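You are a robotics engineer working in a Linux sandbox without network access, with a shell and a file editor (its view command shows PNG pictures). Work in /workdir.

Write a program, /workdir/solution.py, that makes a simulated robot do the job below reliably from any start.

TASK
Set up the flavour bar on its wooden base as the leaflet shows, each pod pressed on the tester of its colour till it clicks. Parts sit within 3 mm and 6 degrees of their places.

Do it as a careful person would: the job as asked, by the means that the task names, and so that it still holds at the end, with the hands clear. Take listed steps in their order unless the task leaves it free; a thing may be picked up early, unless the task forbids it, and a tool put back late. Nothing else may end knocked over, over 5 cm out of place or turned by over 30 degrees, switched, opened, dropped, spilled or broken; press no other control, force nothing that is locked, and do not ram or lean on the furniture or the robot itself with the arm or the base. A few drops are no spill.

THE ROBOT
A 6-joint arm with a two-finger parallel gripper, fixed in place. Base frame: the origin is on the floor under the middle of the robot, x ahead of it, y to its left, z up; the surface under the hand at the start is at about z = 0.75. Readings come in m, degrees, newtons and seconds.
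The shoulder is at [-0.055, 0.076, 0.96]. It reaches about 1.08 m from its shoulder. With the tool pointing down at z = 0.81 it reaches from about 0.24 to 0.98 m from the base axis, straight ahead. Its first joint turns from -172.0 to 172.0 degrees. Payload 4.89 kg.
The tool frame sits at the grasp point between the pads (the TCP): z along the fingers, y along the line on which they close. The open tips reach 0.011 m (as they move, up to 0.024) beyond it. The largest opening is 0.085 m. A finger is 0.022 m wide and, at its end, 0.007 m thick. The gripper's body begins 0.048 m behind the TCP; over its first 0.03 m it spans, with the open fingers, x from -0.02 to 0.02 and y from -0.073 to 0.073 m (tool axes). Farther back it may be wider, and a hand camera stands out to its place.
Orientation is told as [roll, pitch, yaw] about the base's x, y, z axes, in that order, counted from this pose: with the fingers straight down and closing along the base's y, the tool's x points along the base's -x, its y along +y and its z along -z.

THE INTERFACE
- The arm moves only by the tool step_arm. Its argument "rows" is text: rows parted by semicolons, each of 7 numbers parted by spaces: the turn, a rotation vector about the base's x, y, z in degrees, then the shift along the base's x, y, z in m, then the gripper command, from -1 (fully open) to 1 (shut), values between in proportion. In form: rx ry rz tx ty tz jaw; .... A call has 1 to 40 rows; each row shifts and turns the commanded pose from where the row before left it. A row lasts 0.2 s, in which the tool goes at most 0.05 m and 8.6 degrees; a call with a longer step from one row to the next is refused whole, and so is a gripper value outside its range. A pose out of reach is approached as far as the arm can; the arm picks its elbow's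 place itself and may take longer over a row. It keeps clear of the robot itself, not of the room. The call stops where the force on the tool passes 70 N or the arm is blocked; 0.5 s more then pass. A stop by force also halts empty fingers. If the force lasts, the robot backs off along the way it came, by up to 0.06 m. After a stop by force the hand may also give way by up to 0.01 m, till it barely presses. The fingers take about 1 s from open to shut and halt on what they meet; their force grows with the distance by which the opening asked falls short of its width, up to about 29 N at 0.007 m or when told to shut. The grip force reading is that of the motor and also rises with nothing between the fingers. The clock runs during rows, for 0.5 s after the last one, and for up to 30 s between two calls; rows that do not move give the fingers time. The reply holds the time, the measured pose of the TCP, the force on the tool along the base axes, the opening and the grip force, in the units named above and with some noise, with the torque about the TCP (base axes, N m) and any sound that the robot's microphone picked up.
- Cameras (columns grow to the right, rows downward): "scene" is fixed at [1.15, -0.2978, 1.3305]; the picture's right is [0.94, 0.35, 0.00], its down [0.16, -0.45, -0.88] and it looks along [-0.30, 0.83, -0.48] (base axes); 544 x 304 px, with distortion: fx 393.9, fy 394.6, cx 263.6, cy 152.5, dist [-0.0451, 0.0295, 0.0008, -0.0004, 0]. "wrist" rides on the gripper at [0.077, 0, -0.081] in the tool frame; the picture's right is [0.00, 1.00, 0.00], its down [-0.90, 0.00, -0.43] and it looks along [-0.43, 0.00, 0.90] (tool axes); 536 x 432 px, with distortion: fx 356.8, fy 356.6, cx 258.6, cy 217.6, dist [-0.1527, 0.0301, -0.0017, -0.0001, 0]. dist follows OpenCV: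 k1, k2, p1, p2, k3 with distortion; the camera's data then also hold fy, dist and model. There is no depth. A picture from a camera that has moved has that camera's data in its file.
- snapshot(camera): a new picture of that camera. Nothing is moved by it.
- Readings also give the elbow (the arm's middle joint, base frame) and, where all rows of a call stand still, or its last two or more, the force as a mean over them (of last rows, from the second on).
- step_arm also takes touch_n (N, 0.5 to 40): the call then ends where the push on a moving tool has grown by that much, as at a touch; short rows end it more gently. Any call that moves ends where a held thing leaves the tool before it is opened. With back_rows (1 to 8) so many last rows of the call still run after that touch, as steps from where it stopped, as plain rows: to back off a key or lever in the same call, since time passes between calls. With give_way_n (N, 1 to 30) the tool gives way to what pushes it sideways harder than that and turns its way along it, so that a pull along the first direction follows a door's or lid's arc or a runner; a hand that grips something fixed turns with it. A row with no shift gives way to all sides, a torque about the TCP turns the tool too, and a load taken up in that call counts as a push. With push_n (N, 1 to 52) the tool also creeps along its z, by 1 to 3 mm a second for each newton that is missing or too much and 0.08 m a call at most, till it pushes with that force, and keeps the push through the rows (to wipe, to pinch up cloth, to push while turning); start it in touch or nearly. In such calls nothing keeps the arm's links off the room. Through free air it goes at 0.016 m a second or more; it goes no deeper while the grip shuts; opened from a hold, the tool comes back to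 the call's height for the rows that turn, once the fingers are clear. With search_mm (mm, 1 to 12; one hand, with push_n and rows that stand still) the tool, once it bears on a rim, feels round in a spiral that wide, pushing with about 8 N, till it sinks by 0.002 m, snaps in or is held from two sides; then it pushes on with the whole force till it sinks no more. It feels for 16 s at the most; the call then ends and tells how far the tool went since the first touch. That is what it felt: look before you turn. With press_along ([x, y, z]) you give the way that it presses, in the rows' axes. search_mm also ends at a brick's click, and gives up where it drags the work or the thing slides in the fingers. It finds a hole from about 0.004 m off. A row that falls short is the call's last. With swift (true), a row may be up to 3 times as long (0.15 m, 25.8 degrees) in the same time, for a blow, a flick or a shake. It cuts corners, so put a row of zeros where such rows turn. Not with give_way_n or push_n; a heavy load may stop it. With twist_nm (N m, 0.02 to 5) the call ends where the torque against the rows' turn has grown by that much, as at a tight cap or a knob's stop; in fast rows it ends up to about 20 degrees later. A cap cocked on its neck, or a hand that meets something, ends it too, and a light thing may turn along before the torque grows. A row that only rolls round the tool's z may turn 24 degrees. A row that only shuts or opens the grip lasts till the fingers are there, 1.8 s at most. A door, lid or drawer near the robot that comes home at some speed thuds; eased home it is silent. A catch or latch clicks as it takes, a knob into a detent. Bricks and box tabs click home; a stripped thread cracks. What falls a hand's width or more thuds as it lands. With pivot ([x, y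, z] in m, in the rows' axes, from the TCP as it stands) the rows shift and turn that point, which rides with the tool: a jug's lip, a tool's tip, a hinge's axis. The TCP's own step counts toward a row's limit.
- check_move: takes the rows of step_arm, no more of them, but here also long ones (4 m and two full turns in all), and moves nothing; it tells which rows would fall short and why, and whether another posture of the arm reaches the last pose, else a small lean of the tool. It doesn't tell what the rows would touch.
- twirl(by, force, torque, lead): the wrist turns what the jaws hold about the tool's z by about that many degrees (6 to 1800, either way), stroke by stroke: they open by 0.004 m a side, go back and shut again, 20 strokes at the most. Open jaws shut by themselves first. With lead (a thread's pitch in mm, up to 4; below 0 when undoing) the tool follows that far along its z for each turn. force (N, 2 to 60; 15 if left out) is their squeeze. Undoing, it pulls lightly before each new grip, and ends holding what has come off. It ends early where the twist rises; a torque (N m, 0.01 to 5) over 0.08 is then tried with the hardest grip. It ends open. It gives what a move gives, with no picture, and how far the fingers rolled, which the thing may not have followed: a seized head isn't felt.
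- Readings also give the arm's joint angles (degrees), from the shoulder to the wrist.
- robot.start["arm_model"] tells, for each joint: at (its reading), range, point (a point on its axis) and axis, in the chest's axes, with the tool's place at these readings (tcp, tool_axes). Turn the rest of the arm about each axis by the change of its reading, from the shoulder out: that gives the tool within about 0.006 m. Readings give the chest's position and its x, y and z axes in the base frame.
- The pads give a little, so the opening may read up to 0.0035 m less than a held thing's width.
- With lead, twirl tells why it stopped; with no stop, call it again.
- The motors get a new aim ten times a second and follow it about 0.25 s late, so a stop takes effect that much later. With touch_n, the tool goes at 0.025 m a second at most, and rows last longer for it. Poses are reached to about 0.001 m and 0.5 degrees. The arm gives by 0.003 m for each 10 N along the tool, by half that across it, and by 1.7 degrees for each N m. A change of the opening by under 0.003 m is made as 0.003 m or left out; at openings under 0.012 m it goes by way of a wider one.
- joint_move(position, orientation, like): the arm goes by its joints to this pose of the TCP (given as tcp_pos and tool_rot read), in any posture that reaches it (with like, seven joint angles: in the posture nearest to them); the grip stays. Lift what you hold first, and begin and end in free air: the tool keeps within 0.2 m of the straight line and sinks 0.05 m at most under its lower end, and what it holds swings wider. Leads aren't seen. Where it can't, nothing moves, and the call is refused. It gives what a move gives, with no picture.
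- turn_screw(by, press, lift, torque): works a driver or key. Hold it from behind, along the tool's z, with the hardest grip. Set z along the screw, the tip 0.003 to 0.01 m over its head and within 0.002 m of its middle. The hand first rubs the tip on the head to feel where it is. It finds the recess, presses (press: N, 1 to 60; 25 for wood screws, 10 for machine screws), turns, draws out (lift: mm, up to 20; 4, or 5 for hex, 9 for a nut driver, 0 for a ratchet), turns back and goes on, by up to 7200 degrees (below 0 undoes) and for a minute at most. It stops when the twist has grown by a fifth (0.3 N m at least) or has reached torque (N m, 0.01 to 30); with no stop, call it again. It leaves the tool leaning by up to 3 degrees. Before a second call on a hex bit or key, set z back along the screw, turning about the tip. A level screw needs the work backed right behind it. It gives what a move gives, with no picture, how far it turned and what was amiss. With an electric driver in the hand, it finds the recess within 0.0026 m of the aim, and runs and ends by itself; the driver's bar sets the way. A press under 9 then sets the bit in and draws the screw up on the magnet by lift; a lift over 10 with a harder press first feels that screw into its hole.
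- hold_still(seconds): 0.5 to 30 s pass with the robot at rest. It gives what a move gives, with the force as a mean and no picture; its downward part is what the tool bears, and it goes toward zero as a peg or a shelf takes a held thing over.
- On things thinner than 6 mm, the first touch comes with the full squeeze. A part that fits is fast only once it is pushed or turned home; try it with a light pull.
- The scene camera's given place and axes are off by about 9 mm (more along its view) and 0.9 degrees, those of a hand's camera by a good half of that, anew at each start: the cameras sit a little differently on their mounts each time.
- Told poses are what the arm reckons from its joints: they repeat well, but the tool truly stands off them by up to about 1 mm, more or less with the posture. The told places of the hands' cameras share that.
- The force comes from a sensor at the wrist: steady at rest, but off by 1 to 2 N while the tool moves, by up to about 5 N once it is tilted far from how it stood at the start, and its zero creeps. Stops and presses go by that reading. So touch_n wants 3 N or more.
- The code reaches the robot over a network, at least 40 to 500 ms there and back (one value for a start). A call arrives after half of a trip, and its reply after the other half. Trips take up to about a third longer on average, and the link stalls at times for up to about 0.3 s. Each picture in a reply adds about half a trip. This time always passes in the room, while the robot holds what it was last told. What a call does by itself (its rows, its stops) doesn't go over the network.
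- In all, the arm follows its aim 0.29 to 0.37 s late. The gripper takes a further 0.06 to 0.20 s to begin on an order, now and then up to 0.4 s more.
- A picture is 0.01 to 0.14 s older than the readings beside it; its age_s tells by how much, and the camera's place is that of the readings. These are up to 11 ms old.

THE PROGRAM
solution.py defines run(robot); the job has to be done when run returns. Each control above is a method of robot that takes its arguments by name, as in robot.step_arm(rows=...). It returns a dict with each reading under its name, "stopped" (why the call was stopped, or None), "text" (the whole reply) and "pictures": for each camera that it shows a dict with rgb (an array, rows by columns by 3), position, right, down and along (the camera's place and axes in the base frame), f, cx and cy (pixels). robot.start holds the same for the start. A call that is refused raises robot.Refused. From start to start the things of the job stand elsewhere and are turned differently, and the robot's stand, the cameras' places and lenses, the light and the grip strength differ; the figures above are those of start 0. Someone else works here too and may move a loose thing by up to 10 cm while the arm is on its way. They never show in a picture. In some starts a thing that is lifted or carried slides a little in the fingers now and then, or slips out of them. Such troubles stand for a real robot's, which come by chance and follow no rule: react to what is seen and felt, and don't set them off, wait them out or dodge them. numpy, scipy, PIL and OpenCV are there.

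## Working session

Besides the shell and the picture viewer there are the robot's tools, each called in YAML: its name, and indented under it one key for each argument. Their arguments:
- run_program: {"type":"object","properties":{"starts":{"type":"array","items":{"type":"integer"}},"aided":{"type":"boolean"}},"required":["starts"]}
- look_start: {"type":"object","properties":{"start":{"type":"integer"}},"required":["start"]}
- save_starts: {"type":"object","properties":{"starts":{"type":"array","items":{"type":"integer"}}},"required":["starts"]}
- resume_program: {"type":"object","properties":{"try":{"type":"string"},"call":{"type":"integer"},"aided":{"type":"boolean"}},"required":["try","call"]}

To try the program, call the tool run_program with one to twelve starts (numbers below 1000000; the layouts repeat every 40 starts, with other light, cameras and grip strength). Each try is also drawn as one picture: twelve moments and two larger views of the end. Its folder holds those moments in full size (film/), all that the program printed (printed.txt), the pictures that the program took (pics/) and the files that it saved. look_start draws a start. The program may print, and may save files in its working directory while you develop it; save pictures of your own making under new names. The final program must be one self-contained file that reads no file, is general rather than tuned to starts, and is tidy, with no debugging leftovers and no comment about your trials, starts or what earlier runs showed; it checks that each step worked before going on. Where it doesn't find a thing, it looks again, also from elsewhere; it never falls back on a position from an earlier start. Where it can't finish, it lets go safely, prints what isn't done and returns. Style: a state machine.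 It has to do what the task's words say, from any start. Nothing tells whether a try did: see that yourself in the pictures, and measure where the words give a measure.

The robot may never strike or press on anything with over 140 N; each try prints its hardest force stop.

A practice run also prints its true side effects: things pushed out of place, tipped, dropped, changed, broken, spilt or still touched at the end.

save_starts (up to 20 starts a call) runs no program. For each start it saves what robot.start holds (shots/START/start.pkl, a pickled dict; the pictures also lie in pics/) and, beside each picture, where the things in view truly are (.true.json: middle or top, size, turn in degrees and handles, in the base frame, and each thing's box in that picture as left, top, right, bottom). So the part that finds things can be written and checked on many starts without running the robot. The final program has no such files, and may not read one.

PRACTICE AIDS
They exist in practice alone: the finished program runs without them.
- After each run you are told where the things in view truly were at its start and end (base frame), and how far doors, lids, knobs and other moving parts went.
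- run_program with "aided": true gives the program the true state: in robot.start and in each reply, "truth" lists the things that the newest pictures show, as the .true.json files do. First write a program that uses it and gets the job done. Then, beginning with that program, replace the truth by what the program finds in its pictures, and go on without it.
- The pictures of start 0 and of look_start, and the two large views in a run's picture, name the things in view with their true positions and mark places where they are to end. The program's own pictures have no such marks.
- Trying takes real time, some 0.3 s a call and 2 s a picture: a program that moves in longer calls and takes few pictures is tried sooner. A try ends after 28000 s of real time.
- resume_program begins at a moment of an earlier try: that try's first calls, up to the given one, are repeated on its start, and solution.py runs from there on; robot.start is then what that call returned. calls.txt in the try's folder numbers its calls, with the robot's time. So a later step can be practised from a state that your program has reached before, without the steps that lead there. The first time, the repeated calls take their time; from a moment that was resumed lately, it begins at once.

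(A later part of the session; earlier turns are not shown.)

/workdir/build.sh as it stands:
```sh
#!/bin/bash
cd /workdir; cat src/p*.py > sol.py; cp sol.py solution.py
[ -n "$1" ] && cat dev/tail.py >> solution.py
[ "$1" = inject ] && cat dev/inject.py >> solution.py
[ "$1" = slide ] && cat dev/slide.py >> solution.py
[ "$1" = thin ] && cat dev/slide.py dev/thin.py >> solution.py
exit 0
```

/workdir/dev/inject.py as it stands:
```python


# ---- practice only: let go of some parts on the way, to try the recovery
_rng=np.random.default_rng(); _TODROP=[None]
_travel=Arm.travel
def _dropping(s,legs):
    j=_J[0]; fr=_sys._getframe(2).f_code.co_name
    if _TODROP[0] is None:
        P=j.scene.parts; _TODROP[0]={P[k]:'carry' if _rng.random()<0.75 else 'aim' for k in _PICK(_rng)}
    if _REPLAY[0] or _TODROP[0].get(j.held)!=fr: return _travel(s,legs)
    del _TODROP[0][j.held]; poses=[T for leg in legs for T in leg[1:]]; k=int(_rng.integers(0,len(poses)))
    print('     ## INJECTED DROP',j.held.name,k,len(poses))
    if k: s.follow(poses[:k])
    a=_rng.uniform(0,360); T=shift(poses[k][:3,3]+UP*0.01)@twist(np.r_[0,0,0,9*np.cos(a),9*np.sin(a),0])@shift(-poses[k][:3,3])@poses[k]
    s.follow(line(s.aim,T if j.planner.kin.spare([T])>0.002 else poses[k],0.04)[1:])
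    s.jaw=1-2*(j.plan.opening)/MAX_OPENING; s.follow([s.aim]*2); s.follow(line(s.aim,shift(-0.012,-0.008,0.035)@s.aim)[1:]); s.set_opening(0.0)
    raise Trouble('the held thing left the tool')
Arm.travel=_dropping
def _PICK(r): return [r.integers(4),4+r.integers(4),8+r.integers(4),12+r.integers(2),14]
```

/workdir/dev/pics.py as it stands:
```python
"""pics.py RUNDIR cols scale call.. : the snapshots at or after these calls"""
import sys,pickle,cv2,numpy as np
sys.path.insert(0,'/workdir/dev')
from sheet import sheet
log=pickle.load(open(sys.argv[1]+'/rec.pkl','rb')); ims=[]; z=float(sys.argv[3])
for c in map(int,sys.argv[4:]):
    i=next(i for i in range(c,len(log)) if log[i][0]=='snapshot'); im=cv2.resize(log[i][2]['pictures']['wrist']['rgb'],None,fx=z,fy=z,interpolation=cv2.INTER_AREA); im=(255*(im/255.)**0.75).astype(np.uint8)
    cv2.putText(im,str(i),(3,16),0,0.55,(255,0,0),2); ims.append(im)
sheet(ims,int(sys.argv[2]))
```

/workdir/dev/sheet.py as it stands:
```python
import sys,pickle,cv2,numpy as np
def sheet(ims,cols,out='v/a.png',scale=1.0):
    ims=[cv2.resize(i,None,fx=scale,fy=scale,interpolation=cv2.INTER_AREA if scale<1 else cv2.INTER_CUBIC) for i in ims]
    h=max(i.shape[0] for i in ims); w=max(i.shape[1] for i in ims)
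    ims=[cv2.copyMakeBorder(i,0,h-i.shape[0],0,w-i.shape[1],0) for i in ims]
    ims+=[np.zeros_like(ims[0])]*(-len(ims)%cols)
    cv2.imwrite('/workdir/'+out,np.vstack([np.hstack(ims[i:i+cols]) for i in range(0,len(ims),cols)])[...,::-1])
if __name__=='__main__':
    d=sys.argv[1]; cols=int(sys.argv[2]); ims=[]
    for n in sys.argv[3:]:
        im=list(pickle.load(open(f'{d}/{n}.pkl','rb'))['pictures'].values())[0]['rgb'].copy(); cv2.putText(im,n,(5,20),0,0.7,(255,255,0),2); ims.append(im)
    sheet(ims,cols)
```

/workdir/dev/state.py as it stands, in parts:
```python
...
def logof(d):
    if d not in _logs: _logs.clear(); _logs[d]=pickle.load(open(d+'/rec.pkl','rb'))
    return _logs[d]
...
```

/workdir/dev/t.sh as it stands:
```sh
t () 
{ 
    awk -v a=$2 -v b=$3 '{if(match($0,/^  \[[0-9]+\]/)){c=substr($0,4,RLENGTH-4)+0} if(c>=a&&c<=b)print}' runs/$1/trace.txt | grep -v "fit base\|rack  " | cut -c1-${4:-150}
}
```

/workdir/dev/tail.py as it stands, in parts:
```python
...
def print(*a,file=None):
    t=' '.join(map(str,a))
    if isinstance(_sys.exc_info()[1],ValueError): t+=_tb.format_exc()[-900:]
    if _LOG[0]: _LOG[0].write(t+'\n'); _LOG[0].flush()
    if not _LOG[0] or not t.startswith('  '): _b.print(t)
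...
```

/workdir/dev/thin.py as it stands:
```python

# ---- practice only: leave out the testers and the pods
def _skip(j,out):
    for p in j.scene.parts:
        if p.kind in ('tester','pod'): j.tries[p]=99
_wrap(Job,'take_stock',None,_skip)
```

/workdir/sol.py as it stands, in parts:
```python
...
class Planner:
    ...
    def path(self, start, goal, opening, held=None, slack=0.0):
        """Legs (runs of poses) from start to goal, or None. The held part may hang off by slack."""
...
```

```bash
cd /workdir; . dev/t.sh; t 030_start17 70 130 220 | grep -v "^       discover" | head -60
```

```text
  [70] AIM header
     ## INJECTED DROP header 1 2
       grip 0.0
header: the held thing left the tool
  [75] RECOVER header
  [76] SEARCH header
       seek header True [459.6 362.3 777.4] up [ -0.1 -10.   -0.1] None
  [82] INSPECT header
       measure header 2 views 0.81/1.52 [459.7 362.3 777. ] up [ -0.1 -10.   -0.1]
       measure header 3 views 0.73/1.45 [459.9 362.7 777. ] up [ -0.1 -10.   -0. ]
       seek header True [459.9 362.7 777. ] up [ -0.1 -10.   -0. ] None
       measure header 3 views 0.73/1.45 [459.9 362.7 777. ] up [ -0.1 -10.   -0. ]
  [88] CHOOSE_GRASP header
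  [88] CHOOSE_STOP header
     !![92] out of reach, approached as far as the arm can row 4 (row 4: the arm would meet the robot's body; short by 0.004 m and 2.0 degrees)
header: a pose was out of reach
  [93] RECOVER header
     !![93] out of reach, approached as far as the arm can row 1 (row 1: the arm would meet the robot's body; short by 0.005 m and 0.0 degrees)
  [94] INSPECT header
       measure header 2 views 0.82/1.54 [460.  362.5 776.6] up [ -0.1 -10.   -0. ]
       measure header 3 views 0.74/1.46 [459.9 362.5 776.8] up [ -0.1 -10.   -0. ]
       seek header True [459.9 362.5 776.8] up [ -0.1 -10.   -0. ] None
       measure header 3 views 0.74/1.46 [459.9 362.5 776.8] up [ -0.1 -10.   -0. ]
  [100] CHOOSE_GRASP header
  [100] CHOOSE_STOP header
     !![104] out of reach, approached as far as the arm can row 4 (row 4: the arm would meet the robot's body; short by 0.004 m and 2.0 degrees)
header: a pose was out of reach
  [105] RECOVER header
     !![105] out of reach, approached as far as the arm can row 1 (row 1: the arm would meet the robot's body; short by 0.01 m and 0.0 degrees)
  [106] INSPECT header
       measure header 2 views 0.82/1.53 [460.2 362.4 776.1] up [ -0.1 -10.    0. ]
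       measure header 3 views 0.80/1.49 [460.2 362.4 776.5] up [ -0.2 -10.   -0. ]
  [112] CHOOSE_GRASP header
  [112] CHOOSE_STOP header
     !![116] out of reach, approached as far as the arm can row 4 (row 4: the arm would meet the robot's body; short by 0.004 m and 2.0 degrees)
header: a pose was out of reach
  [117] RECOVER header
     !![117] out of reach, approached as far as the arm can row 1 (row 1: the arm would meet the robot's body; short by 0.01 m and 0.0 degrees)
  [118] INSPECT header
       measure header 2 views 0.81/1.52 [460.3 362.6 776.2] up [ -0.1 -10.    0. ]
       measure header 3 views 0.79/1.49 [460.2 362.5 776.5] up [ -0.1 -10.   -0. ]
  [124] CHOOSE_GRASP header
  [124] CHOOSE_STOP header
     !![128] out of reach, approached as far as the arm can row 4 (row 4: the arm would meet the robot's body; short by 0.004 m and 2.0 degrees)
header: a pose was out of reach
  [129] RECOVER header
     !![129] out of reach, approached as far as the arm can row 1 (row 1: the arm would meet the robot's body; short by 0.01 m and 0.0 degrees)
  [130] INSPECT header
       measure header 2 views 0.82/1.54 [460.1 362.6 776.3] up [ -0.1 -10.    0. ]
       measure header 3 views 0.79/1.49 [460.  362.7 776.6] up [ -0.1 -10.    0. ]
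```

```bash
cd /workdir; export OMP_NUM_THREADS=1; ./build.sh; cat > /tmp/c.py <<'EOF'
import sys; sys.path[:0]=['/workdir','/workdir/dev']
from state import *
import sol as S, glob, pickle
np.set_printoptions(suppress=True,precision=3,linewidth=200)
log=logof('runs/030_start17')
for k in (89,90,91,92,93):
    n,kw,o=log[k]
    if n=='step_arm': print(k,o['tcp_pos'],o['tool_rot'],o['joint angles'],o['elbow'])
# closest ok postures in recent runs
rows=[]
for d in glob.glob('runs/030_*')+glob.glob('runs/027_*')[:4]:
    for n,kw,o in logof(d):
        if n=='step_arm' and 'joint angles' in o:
            rows.append((o['joint angles'][1],o['joint angles'][3],np.hypot(*o['tcp_pos'][:2]),any(k.startswith('out of reach') for k in o),d[5:]))
rows.sort(); print(*rows[:60:4],sep='\n')
print(sorted(rows,key=lambda r:-r[1])[:30:3])
print({(r[4]) for r in rows if r[3]})
EOF
python /tmp/c.py; python dev/pics.py runs/030_start33 2 1.3 36 46 48 52
```

```text
90 [0.3056, 0.2648, 1.0515] [0.1, 9.9, 40.8] [27.0, -14.4, 0.0, 113.9, 89.8, 92.3, -13.6] [-0.0369, -0.0419, 1.372]
92 [0.2567, 0.2813, 1.038] [-6.9, 1.0, 20.5] [36.8, -20.1, 0.0, 121.2, 98.2, 96.3, 16.4] [-0.0609, -0.082, 1.3589]
93 [0.2564, 0.2815, 1.0431] [-6.8, 1.1, 20.6] [36.8, -20.2, 0.0, 120.5, 97.3, 96.3, 16.3] [-0.0619, -0.0819, 1.3592]
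(-20.6, 121.0, np.float64(0.380371660353397), True, '030_start17')
(-20.4, 120.5, np.float64(0.38059302410843), True, '030_start17')
(-20.4, 121.4, np.float64(0.38026233050356173), True, '030_start17')
(-20.4, 121.5, np.float64(0.38098845126853914), True, '030_start17')
(-20.3, 121.3, np.float64(0.3809752222914241), True, '030_start17')
(-20.2, 120.5, np.float64(0.38076660830487746), True, '030_start17')
(-20.2, 121.3, np.float64(0.3807343036817145), True, '030_start17')
(-14.7, 113.9, np.float64(0.40276748875747165), False, '030_start17')
(-14.6, 113.9, np.float64(0.4035934216510472), False, '030_start17')
(-14.5, 113.8, np.float64(0.40333168732446495), False, '030_start17')
(-14.5, 113.9, np.float64(0.4031667148959596), False, '030_start17')
(-14.5, 114.0, np.float64(0.40360896917685063), False, '030_start17')
(-14.4, 113.8, np.float64(0.40342217341142766), False, '030_start17')
(-14.4, 113.9, np.float64(0.4043641922821554), False, '030_start17')
(-12.9, 106.7, np.float64(0.48826918805101766), False, '030_start12')
[(17.8, 141.4, np.float64(0.4820182257964941), False, '027_start64'), (11.6, 140.5, np.float64(0.48223791845934305), False, '027_start64'), (9.1, 133.2, np.float64(0.5004830166948725), False, '027_start64'), (18.5, 133.0, np.float64(0.49162779620359137), False, '027_start64'), (20.7, 132.6, np.float64(0.48453757336247927), False, '030_start12'), (18.7, 132.4, np.float64(0.4849197253154382), False, '030_start12'), (16.0, 132.0, np.float64(0.4844785444165717), False, '030_start12'), (16.3, 131.8, np.float64(0.4857334454204281), False, '030_start12'), (18.8, 128.0, np.float64(0.6168664036888377), False, '030_start12'), (26.2, 125.0, np.float64(0.5849778542816814), False, '027_start59')]
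{'030_start17'}
```

View /workdir/v/a.png

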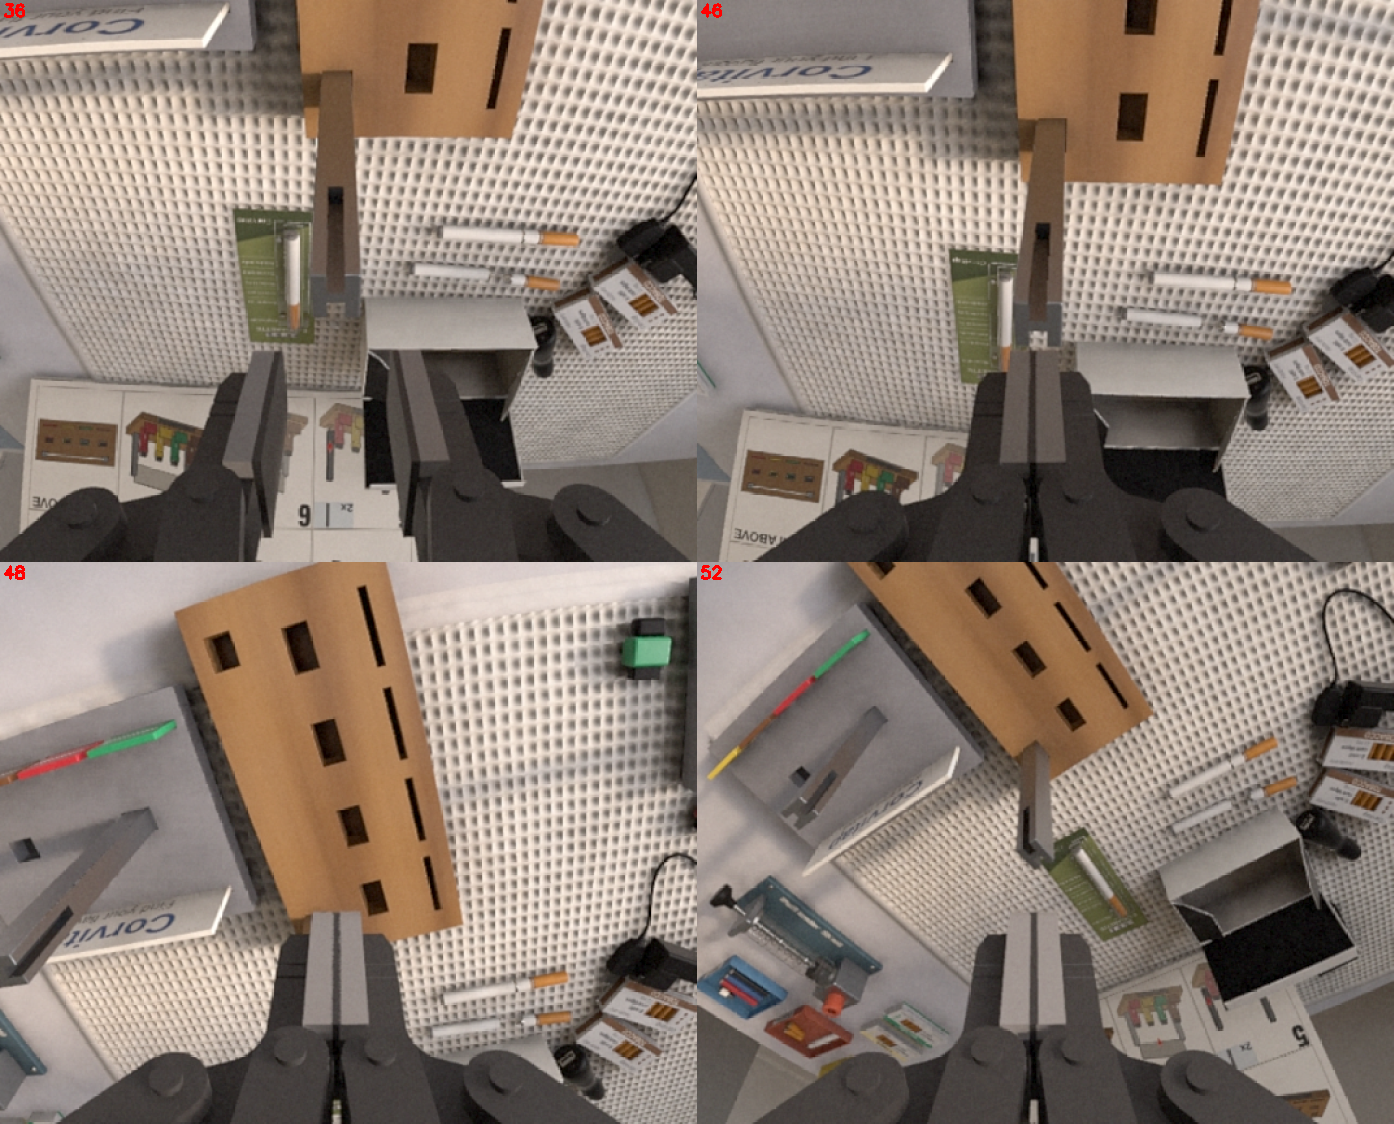

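```bash
cd /workdir; . dev/t.sh; grep -n "^post\|^header\|INJECT" runs/030_start25/trace.txt | head -12; grep -v "^       fit\|discover" runs/030_start25/trace.txt | awk '/INJECTED/{f=1} f' | grep -v "CHOOSE_\|RECOVER\|LIFT\|RELEASE\|2 views" | cut -c1-135 | head -150
```

```text
58:post: it does not go in
138:     ## INJECTED DROP header 0 2
140:header: the held thing left the tool
233:header: the fingers did not close on it
279:header: stopped in row 11: the held thing left the tool; the commanded pose is now the measured one
352:header: the fingers did not close on it
390:header: it is no longer where it was
     ## INJECTED DROP header 0 2
       grip 0.0
header: the held thing left the tool
  [114] SEARCH header
       seek header True [752.9 469.  778.5] up [  0.1 -10.   -0.1] None
  [120] INSPECT header
       measure header 3 views 0.83/1.48 [753.6 469.5 778.5] up [  0.1 -10.   -0.5]
       plan cost 16.9 w60 open72 tilt 16/15 lean 0.0 at [-79.3 -22.2   0. ] goal None 
  [128] APPROACH header
  [131] GRASP header
       feel 5.0 False left 0.7  F [0.0, 0.9, 0.8]
       grip 60.0
  [136] CARRY header
  [136] AIM header
       feel 4.0 False left 0.4 short 10.7 of 0.0 F [0.6, 1.6, 0.9]
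  [139] LAY header
       feel 4.0 True left 11.4 short 3.4 of 0.0 F [0.4, 1.1, 1.0]
  [142] INSPECT header
       measure header 3 views 0.75/1.45 [546.9 349.9 752.8] up [  0.3 -10.    0. ]
       plan cost 8.8 w60 open72 tilt 2/0 lean 0.0 at [  0. -20.   0.] goal base 
  [150] APPROACH header
  [153] GRASP header
       feel 5.0 True left 1.3  F [0.2, 0.2, 1.5]
       grip 60.0
  [159] CARRY header
  [161] AIM header
       feel 4.0 False left 1.1 short 10.3 of 0.0 F [-0.2, 0.2, 0.5]
  [168] LAY header
       feel 4.0 True left 7.2 short -0.9 of 0.0 F [0.3, 0.3, 1.0]
  [171] INSPECT header
       measure header 3 views 0.74/1.45 [792.3 446.8 915.1] up [  0.1 -10.    0.1]
       seek header True [792.3 446.9 915.1] up [-0.1 10.   0.1] None
       measure header 3 views 0.74/1.45 [792.3 446.9 915.1] up [-0.1 10.   0.1]
       plan cost 2.7 w4 open52 tilt 89/0 lean -25.0 at [ 0.   0.  36.5] goal base flip
  [177] APPROACH header
  [180] GRASP header
       feel 5.0 False left 0.9  F [-2.4, -4.0, -1.3]
     !![182] heard=thud stopped=None
       grip 0.0
header: the fingers did not close on it
  [185] SEARCH header
       seek header True [769.2 515.1 778.6] up [-0.  10.  -0.1] None
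  [191] INSPECT header
       measure header 3 views 0.79/1.48 [770.1 515.5 779.3] up [ 0.1 10.  -0.2]
       plan cost 15.3 w60 open72 tilt 2/0 lean 0.0 at [ 0. 20.  0.] goal None 
  [199] APPROACH header
  [202] GRASP header
       feel 5.0 False left 0.4  F [-0.1, 0.4, 0.7]
       grip 60.0
  [207] CARRY header
  [207] AIM header
       feel 4.0 False left 0.7 short 10.7 of 0.0 F [-0.1, 0.3, 0.2]
  [210] LAY header
       feel 4.0 True left 10.5 short 2.4 of 0.0 F [-0.4, 0.2, 0.2]
  [213] INSPECT header
       measure header 3 views 0.79/1.46 [577.5 357.7 752.5] up [ 0.3 10.  -0. ]
       plan cost 8.8 w60 open72 tilt 1/0 lean 0.0 at [ 0. 20.  0.] goal base 
  [221] APPROACH header
  [224] GRASP header
       feel 5.0 False left 1.7  F [-0.2, 0.4, 2.0]
       grip 60.4
  [229] CARRY header
     !![229] heard=thud stopped=stopped in row 11: the held thing left the tool; the commanded pose is now the measured one
header: stopped in row 11: the held thing left the tool; the commanded pose is now the measured one
  [231] SEARCH header
       seek header True [612.2 359.6 751.7] up [ 0.1 10.   0.1] None
  [237] INSPECT header
       measure header 3 views 0.74/1.44 [612.6 359.8 752. ] up [-0.  10.   0.3]
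       seek header True [612.6 359.8 752. ] up [  0.  -10.    0.3] None
       measure header 3 views 0.74/1.44 [612.6 359.8 752. ] up [  0.  -10.    0.3]
       plan cost 14.7 w60 open72 tilt 1/0 lean 0.0 at [  0. -20.   0.] goal None 
  [245] APPROACH header
  [248] GRASP header
       feel 5.0 False left 2.2  F [-0.2, 0.4, 4.8]
       grip 60.0
  [253] CARRY header
  [253] AIM header
  [255] LAY header
       feel 4.0 True left 8.4 short 0.4 of 0.0 F [-0.5, 0.5, 1.9]
  [258] INSPECT header
       measure header 3 views 0.75/1.45 [552.5 346.2 752.1] up [ -0. -10.   0.]
       plan cost 8.7 w60 open72 tilt 0/0 lean 0.0 at [  0. -20.   0.] goal base 
  [266] APPROACH header
  [269] GRASP header
       feel 5.0 True left 1.5  F [0.1, -0.1, 1.2]
       grip 60.0
  [275] CARRY header
  [277] AIM header
       feel 4.0 False left 0.2 short 10.8 of 0.0 F [0.6, 0.1, 0.4]
  [280] LAY header
       feel 4.0 True left 7.9 short -0.1 of 0.0 F [0.2, -0.1, 1.3]
  [283] INSPECT header
       measure header 3 views 0.74/1.44 [794.  449.3 914.7] up [  0.  -10.    0.1]
       seek header True [794.  449.3 914.7] up [  0.  -10.    0.1] None
       measure header 3 views 0.74/1.44 [794.  449.3 914.7] up [  0.  -10.    0.1]
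       plan cost 2.7 w4 open52 tilt 89/0 lean 25.0 at [ 0.   0.  36.5] goal base 
  [289] APPROACH header
  [292] GRASP header
       feel 5.0 False left 1.0  F [-2.1, -3.8, -1.3]
     !![294] heard=thud stopped=None
       grip 0.0
header: the fingers did not close on it
  [297] SEARCH header
       seek header True [765.6 525.5 778. ] up [  0.1 -10.    0.1] None
  [303] INSPECT header
       measure header 3 views 0.76/1.43 [765.7 525.9 778.6] up [ -0.  -10.   -0.4]
       plan cost 15.3 w60 open72 tilt 2/0 lean 0.0 at [  0. -20.   0.] goal None 
  [311] APPROACH header
  [314] GRASP header
       feel 5.0 False left 1.1  F [0.7, 0.8, 0.7]
       grip 60.0
  [319] CARRY header
  [319] AIM header
       feel 4.0 False left 1.1 short 10.6 of 0.0 F [0.9, 0.3, 0.1]
  [322] LAY header
       feel 4.0 True left 9.8 short 1.8 of 0.0 F [0.1, 0.2, 0.7]
  [325] INSPECT header
       measure header 3 views 0.78/1.46 [578.2 357.5 752.5] up [ -0.3 -10.   -0. ]
       plan cost 8.8 w60 open72 tilt 2/0 lean 0.0 at [  0. -20.   0.] goal base 
  [333] APPROACH header
header: it is no longer where it was
  [337] SEARCH header
       seek header True [619.  303.5 751.6] up [  0. -10.   0.] None
  [343] INSPECT header
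       measure header 3 views 0.78/1.45 [618.  303.8 752.3] up [ -0.2 -10.   -0. ]
       plan cost 14.9 w60 open72 tilt 1/0 lean 0.0 at [  0. -20.   0.] goal None 
  [351] APPROACH header
  [354] GRASP header
       feel 5.0 True left 1.7  F [0.2, 0.6, 1.6]
       grip 60.0
  [360] CARRY header
  [360] AIM header
  [364] LAY header
       feel 4.0 True left 6.0 short -2.0 of 0.0 F [0.5, 0.4, 0.1]
  [367] INSPECT header
       measure header 3 views 0.76/1.45 [569.1 360.8 752.5] up [  0.3 -10.    0. ]
       plan cost 8.8 w60 open72 tilt 1/0 lean 0.0 at [  0. -20.   0.] goal base 
  [375] APPROACH header
  [378] GRASP header
       feel 5.0 False left 1.2  F [0.1, 0.7, 1.9]
       grip 60.0
  [383] CARRY header
  [385] AIM header
       feel 4.0 False left 0.2 short 10.9 of 0.0 F [0.5, 0.5, 0.1]
  [390] LAY header
       feel 4.0 True left 4.2 short -3.8 of 0.0 F [0.4, 0.5, 1.3]
  [393] RETIRE header
Not done: tobacco plate, menthol plate, vanilla plate, cherry plate, tobacco tester, menthol tester, vanilla tester, cherry tester, tob
calls 395 pics 112 cpu 195 clock 928.6
```

```bash
cd /workdir; for s in 8 10 12 21 27 33 35 38; do echo "== $s"; grep -v "^       fit\|discover" runs/030_start$s/trace.txt | awk '/INJECTED/{f=1} f' | grep  "plan cost\|^header\|heard\|grip\|SQUARE\|INSERT\|NUDGE" | sed 's/  */ /g; s/plan cost/\nP/; s/ lean 0.0//; s/header//' | cut -c1-90 | tr '\n' ' ' | sed 's/ P /\n  P /g'; echo; done
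```

```text
== 8
 !![70] heard=thud stopped=None  grip 0.0 : the held thing left the tool  
  P 29.6 w4 open16 tilt 25/25 at [ 6.2 0. 34.2] goal base flip  grip 4.1  [98] SQUARE_UP   grip 4.1  [107] INSERT  
== 10
 !![70] heard=thud stopped=None  grip 0.0 : the held thing left the tool  
  P 14.9 w60 open72 tilt 0/0 at [ 0. -20. 0.] goal None   grip 59.9  
  P 8.9 w60 open72 tilt 0/1 at [ 0. -20. 0.] goal base   grip 59.9  
  P 2.8 w4 open52 tilt 90/1 lean 25.0 at [ 0. 0. 36.5] goal base flip  grip 4.0  [142] SQUARE_UP   grip 4.0  [151] INSERT  
== 12
 grip 0.0 : the held thing left the tool  
  P 14.9 w60 open72 tilt 1/0 at [ 0. -20. 0.] goal None   grip 60.1  !![105] heard=None stopped=stopped in row 5: the held thing left the tool; the commanded  : stopped in row 5: the held thing left the tool; the commanded pose is now the measured o  
  P 14.9 w60 open72 tilt 1/0 at [ 0. -20. 0.] goal None   grip 60.1  
  P 8.8 w60 open72 tilt 1/1 at [ 0. 20. 0.] goal base   grip 60.1  
  P 2.8 w4 open52 tilt 90/1 lean -25.0 at [ 0. 0. 36.5] goal base flip  grip 4.0  [175] SQUARE_UP   grip 4.0  [184] INSERT  
== 21
 !![70] heard=thud stopped=None  grip 0.0 : the held thing left the tool  [88] NUDGE   grip 0.0  [108] NUDGE   grip 0.0  
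  P 17.8 w60 open72 tilt 39/0 at [ 22.9 -20. 0. ] goal None   grip 0.0 : the fingers did not close on it  
  P 29.7 w4 open16 tilt 43/5 at [23.4 0. 36.4] goal base   grip 4.0  [161] SQUARE_UP   grip 4.0  [170] INSERT  
== 27
 !![70] heard=thud stopped=None  grip 0.0 : the held thing left the tool  [88] NUDGE   grip 0.0  [108] NUDGE   grip 0.0  
  P 17.5 w60 open66 tilt 1/0 at [ 57.1 -20. 0. ] goal None   grip 60.0  
  P 8.8 w60 open72 tilt 1/1 at [ 0. -20. 0.] goal base   grip 60.0  !![164] heard=None stopped=stopped in row 5: the held thing left the tool; the commanded  : it has slipped out of the fingers  
  P 16.0 w60 open72 tilt 27/5 at [ -0.2 -20.9 0. ] goal None   !![186] heard=None stopped=stopped in row 1: the held thing left the tool; the commanded   grip 0.0 : the fingers did not close on it  
  P 15.3 w60 open72 tilt 2/0 at [-11.4 -20. 0. ] goal None   grip 60.0  
  P 8.8 w60 open72 tilt 1/1 at [ 0. -20. 0.] goal base   grip 60.0  
  P 2.8 w4 open52 tilt 90/1 lean 25.0 at [ 0. 0. 36.5] goal base   grip 4.0  [259] SQUARE_UP   grip 4.0  [268] INSERT  
== 33
 !![152] heard=thud stopped=None  grip 0.0 : the held thing left the tool  
  P 19.8 w60 open66 tilt 46/40 at [-39.1 22.6 0. ] goal None   grip 59.9  
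  P 9.5 w60 open72 tilt 1/1 at [ 0. -20. 0.] goal base   grip 59.9  
  P 3.5 w4 open52 tilt 91/21 lean 25.0 at [16.1 0. 35.1] goal base   grip 4.0  [226] SQUARE_UP   grip 4.0  [235] INSERT  
== 35
 grip 0.0 : the held thing left the tool  
  P 5.9 w4 open16 tilt 37/25 at [85.3 0. 25.9] goal plate rack flip  grip 3.9  [105] SQUARE_UP   grip 3.9  [114] INSERT   
  P 0.7 w4 open16 tilt 15/14 at [ 3.9 0. 35.7] goal base   grip 3.9  [131] SQUARE_UP   grip 3.9  [140] INSERT  
== 38
 !![70] heard=thud, thud stopped=None  grip 0.0 : the held thing left the tool  
  P 15.9 w60 open72 tilt 5/5 at [ 79.8 -20.9 0. ] goal None   grip 60.1  
  P 8.8 w60 open72 tilt 1/0 at [ 0. -20. 0.] goal base   grip 60.1  
  P 2.8 w4 open52 tilt 90/0 lean 25.0 at [ 0. 0. 36.5] goal base flip  !![139] heard=thud stopped=None  grip 0.0 : the fingers did not close on it  
  P 14.9 w60 open72 tilt 7/0 at [ 0. 20. 0.] goal None   grip 60.1  
  P 14.9 w60 open72 tilt 7/0 at [ 0. 20. 0.] goal None   grip 60.1 : there is no room on the table : there is no room on the table : there is no room on the table  
  P 14.9 w60 open72 tilt 7/0 at [ 0. 20. 0.] goal None   grip 60.1  
  P 8.8 w60 open72 tilt 1/0 at [ 0. 20. 0.] goal base   grip 60.1  
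  P 2.8 w4 open52 tilt 90/0 lean -25.0 at [ 0. 0. 36.5] goal base   grip 4.3  [291] SQUARE_UP   grip 4.0  [300] INSERT   grip 0.0 
```

```bash
cd /workdir; export OMP_NUM_THREADS=1; python dev/pics.py runs/030_start25 2 1.2 174 179 291 302
```

```text
(no output)
```

View /workdir/v/a.png

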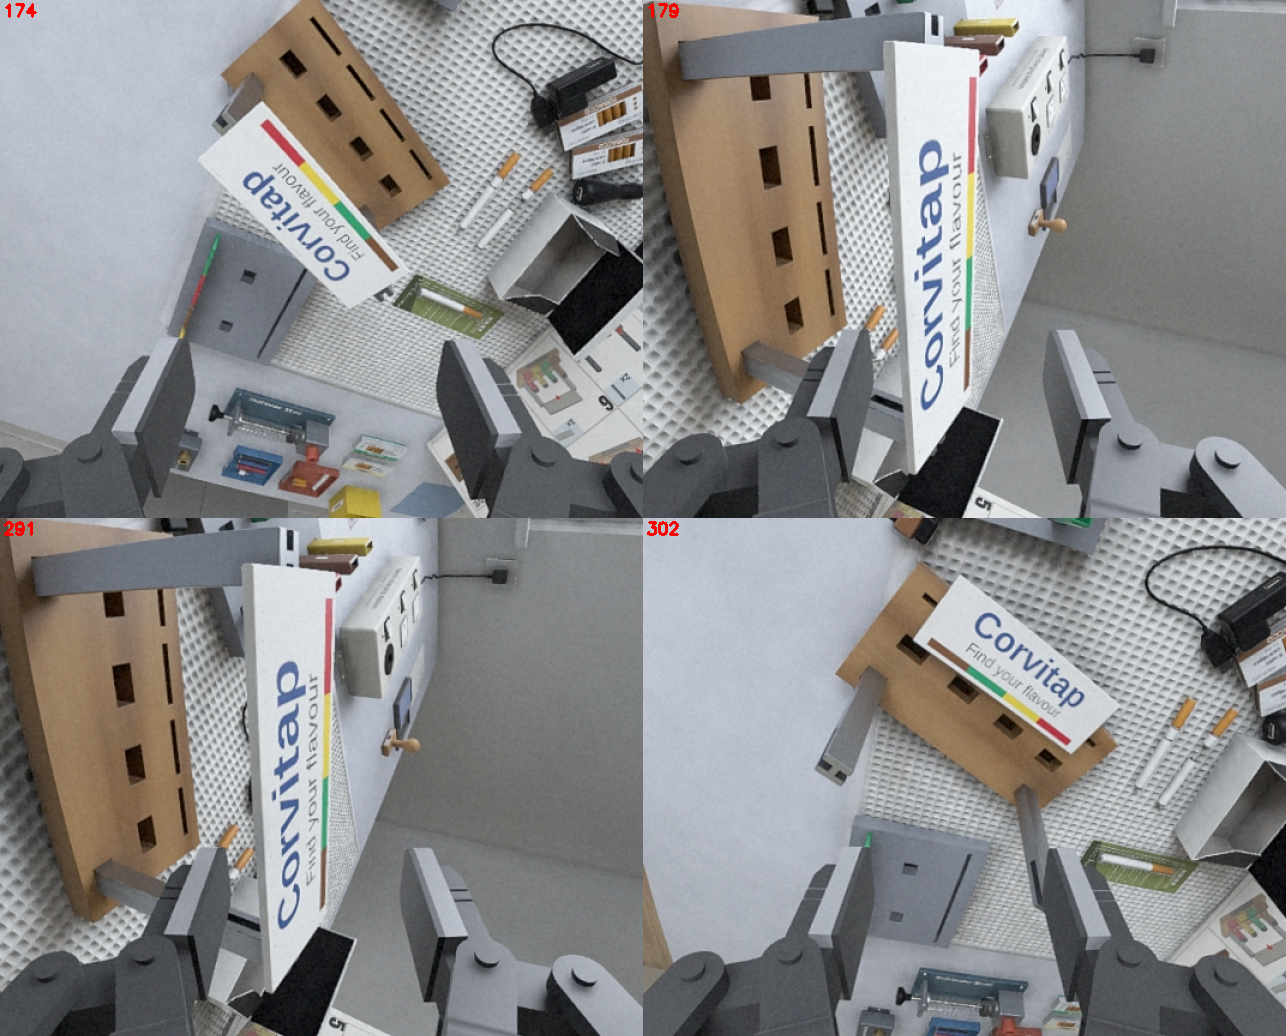

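```bash
cd /workdir; . dev/t.sh; t 030_start38 139 262 160 | grep -v "^       fit\|discover\|CHOOSE_G\|LIFT\|RELEASE\|2 views\|feel" | head -70;  t 030_start25 18 45 160 | grep -v "^       fit" | head -50
```

```text
  [141] RECOVER header
  [142] SEARCH header
       seek header True [754.6 506.4 767.5] up [1.  9.9 0.2] None
  [148] INSPECT header
       measure header 3 views 0.79/1.38 [755.  506.4 765.5] up [0.9 9.9 0.8]
  [154] CHOOSE_STOP header
       plan cost 14.9 w60 open72 tilt 7/0 lean 0.0 at [ 0. 20.  0.] goal None 
  [156] APPROACH header
  [159] GRASP header
       grip 60.1
  [164] CARRY header
  [164] AIM header
  [169] LAY header
  [172] INSPECT header
       measure header 3 views 0.84/1.43 [755.1 505.4 765.8] up [1.  9.9 0.8]
  [178] CHOOSE_STOP header
       plan cost 14.9 w60 open72 tilt 7/0 lean 0.0 at [ 0. 20.  0.] goal None 
  [180] APPROACH header
  [183] GRASP header
       grip 60.1
  [188] CARRY header
  [188] AIM header
  [191] SET_DOWN header
header: there is no room on the table
  [198] RECOVER header
  [199] CARRY header
  [199] AIM header
  [202] SET_DOWN header
header: there is no room on the table
  [209] RECOVER header
  [210] CARRY header
  [210] AIM header
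  [213] SET_DOWN header
header: there is no room on the table
  [220] RECOVER header
  [221] CARRY header
  [221] AIM header
  [226] LAY header
  [229] INSPECT header
       measure header 3 views 0.85/1.45 [756.6 503.9 766.1] up [1.  9.9 0.7]
  [235] CHOOSE_STOP header
       plan cost 14.9 w60 open72 tilt 7/0 lean 0.0 at [ 0. 20.  0.] goal None 
  [237] APPROACH header
  [240] GRASP header
       grip 60.1
  [245] CARRY header
  [245] AIM header
  [248] LAY header
  [251] INSPECT header
       measure header 3 views 0.83/1.53 [586.8 294.1 753.4] up [ 0.2 10.  -0. ]
  [257] CHOOSE_STOP header
       plan cost 8.8 w60 open72 tilt 1/0 lean 0.0 at [ 0. 20.  0.] goal base 
  [259] APPROACH header
  [262] GRASP header
       grip 60.1
  [19] CHOOSE_GRASP post
       plan cost 3.0 w14 open26 tilt 30/30 lean 2.0 at [-6.3  0.  68.8] goal base flip
  [19] APPROACH post
  [22] GRASP post
       feel 5.0 False left 0.5  F [1.1, 2.3, 0.8]
       grip 13.9
  [25] LIFT post
  [27] CARRY post
  [29] AIM post
       feel 4.0 False left 0.5 short 30.3 of 19.0 F [-0.2, -0.7, 0.0]
  [32] INSERT post
       feel 4.0 True left 25.0 short 19.0 of 19.0 F [-0.3, -0.5, 0.5]
       feel 4.0 True left 24.3 short 18.3 of 19.0 F [-0.6, -0.6, -0.3]
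       feel 4.0 True left 25.0 short 19.0 of 19.0 F [-0.4, -0.4, 0.3]
       feel 4.0 True left 24.9 short 18.9 of 19.0 F [-0.4, -0.5, 0.6]
       feel 4.0 True left 24.8 short 18.8 of 19.0 F [-0.4, -0.5, 0.3]
       feel 4.0 True left 24.7 short 18.7 of 19.0 F [-0.6, -0.3, 1.0]
       feel 4.0 True left 25.1 short 19.1 of 19.0 F [-0.4, -0.4, 0.7]
       feel 4.0 True left 25.0 short 19.0 of 19.0 F [-0.2, -0.7, 0.5]
       feel 4.0 True left 24.7 short 18.7 of 19.0 F [0.0, -0.1, 0.3]
       feel 4.0 True left 24.8 short 18.8 of 19.0 F [-0.2, -0.4, 0.7]
       feel 4.0 True left 24.8 short 18.8 of 19.0 F [-0.1, -0.3, 0.5]
post: it does not go in
```

```bash
cd /workdir; . dev/t.sh; t 030_start25 19 31 160 ;  t 030_start25 60 78 160 | grep -v "left 2[45]"| head -50; export OMP_NUM_THREADS=1; python dev/pics.py runs/030_start25 2 1.3 28 31 67 70
```

```text
  [19] CHOOSE_GRASP post
       plan cost 3.0 w14 open26 tilt 30/30 lean 2.0 at [-6.3  0.  68.8] goal base flip
  [19] APPROACH post
       fit post           0.79 n66 [ 0.   0.   0.1 -0.   0.2 -0.1]
  [22] GRASP post
       feel 5.0 False left 0.5  F [1.1, 2.3, 0.8]
       grip 13.9
  [25] LIFT post
  [27] CARRY post
       fit post           0.94 n49 [ 0.  -0.8 -0.1  0.   0.2 -0. ]
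       fit post           0.95 n49 [ 0.  -0.7 -0.9  0.  -0.1 -0. ]
       fit post           0.88 n51 [-0.1 -0.7 -0.3  0.1  2.4 -0. ]
       fit post           0.79 n64 [ 0.  -0.8 -0.4 -0.   1.  -0. ]
       fit post           0.80 n66 [ 0.1 -0.8 -0.4  0.  -0.3 -0. ]
       fit post           0.95 n49 [ 0.4 -0.8 -0.6 -0.   0.  -0. ]
  [29] AIM post
       feel 4.0 False left 0.5 short 30.3 of 19.0 F [-0.2, -0.7, 0.0]
       fit post           0.93 n48 [-0.1  0.3  0.  -0.1 -0.1  0.1]
       fit post           0.92 n48 [-0.   0.3 -1.3 -0.1 -0.4  0. ]
       fit post           0.80 n62 [-0.   0.3 -2.  -0.2 -1.7  0. ]
       fit post           0.75 n60 [ 0.1  0.3  0.1 -0.1 -0.3  0. ]
       fit post           0.76 n60 [ 0.   0.3 -0.4 -0.1 -0.4  0. ]
       fit post           0.92 n48 [ 0.8  0.3  0.3 -0.1 -0.5  0.1]
  [65] RECOVER post
  [66] CARRY post
       fit post           0.90 n49 [ 0.2 -0.2 -0.   0.1  0.2 -0.1]
       fit post           0.83 n49 [ 0.  -0.2 -1.1  0.1  2.9 -0. ]
       fit post           0.78 n51 [-0.  -0.2  0.5  0.2  1.5 -0. ]
       fit post           0.72 n64 [ 0.  -0.2 -0.5  0.2  0.3 -0. ]
       fit post           0.82 n65 [-0.  -0.2 -1.5  0.1 -0.7  0. ]
       fit post           0.87 n49 [-0.8 -0.2  0.9  0.1  3.4 -0. ]
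  [68] AIM post
       feel 4.0 False left 0.3 short 30.0 of 19.0 F [-0.7, -0.6, -0.1]
       fit post           0.90 n49 [ 0.1 -0.  -0.   0.   0.1 -0. ]
       fit post           0.93 n48 [ 0.  -0.  -1.2  0.1 -0.  -0. ]
       fit post           0.81 n62 [ 0.1  0.  -0.4  0.  -1.7 -0. ]
       fit post           0.72 n60 [ 0.  -0.1 -0.6  0.1  0.3  0. ]
       fit post           0.76 n60 [ 0.  -0.  -0.1  0.1  0.3 -0. ]
       fit post           0.93 n48 [ 0.8 -0.   0.4  0.1 -0.2 -0. ]
  [71] INSERT post
       feel 4.0 True left 5.6 short -0.4 of 19.0 F [0.0, -1.0, 0.7]
  [73] RELEASE post
  [75] CHECK post
       fit post           0.79 n70 [ 0.   0.2 -3.5  0.1 -0.2  0.1]
  [76] JUDGE post
  [76] LOCATE post
       fit post           0.87 n34 [ 0. -0.  0. -0. -0.  0.]
  [78] CHOOSE_GRASP post
       plan cost 0.3 w18 open30 tilt 10/10 lean 0.0 at [ 0.  -2.2 71.7] goal base flip
  [78] APPROACH post
       fit post           0.96 n70 [ 0.2  0.  -0.  -0.1 -0.1 -0. ]
```

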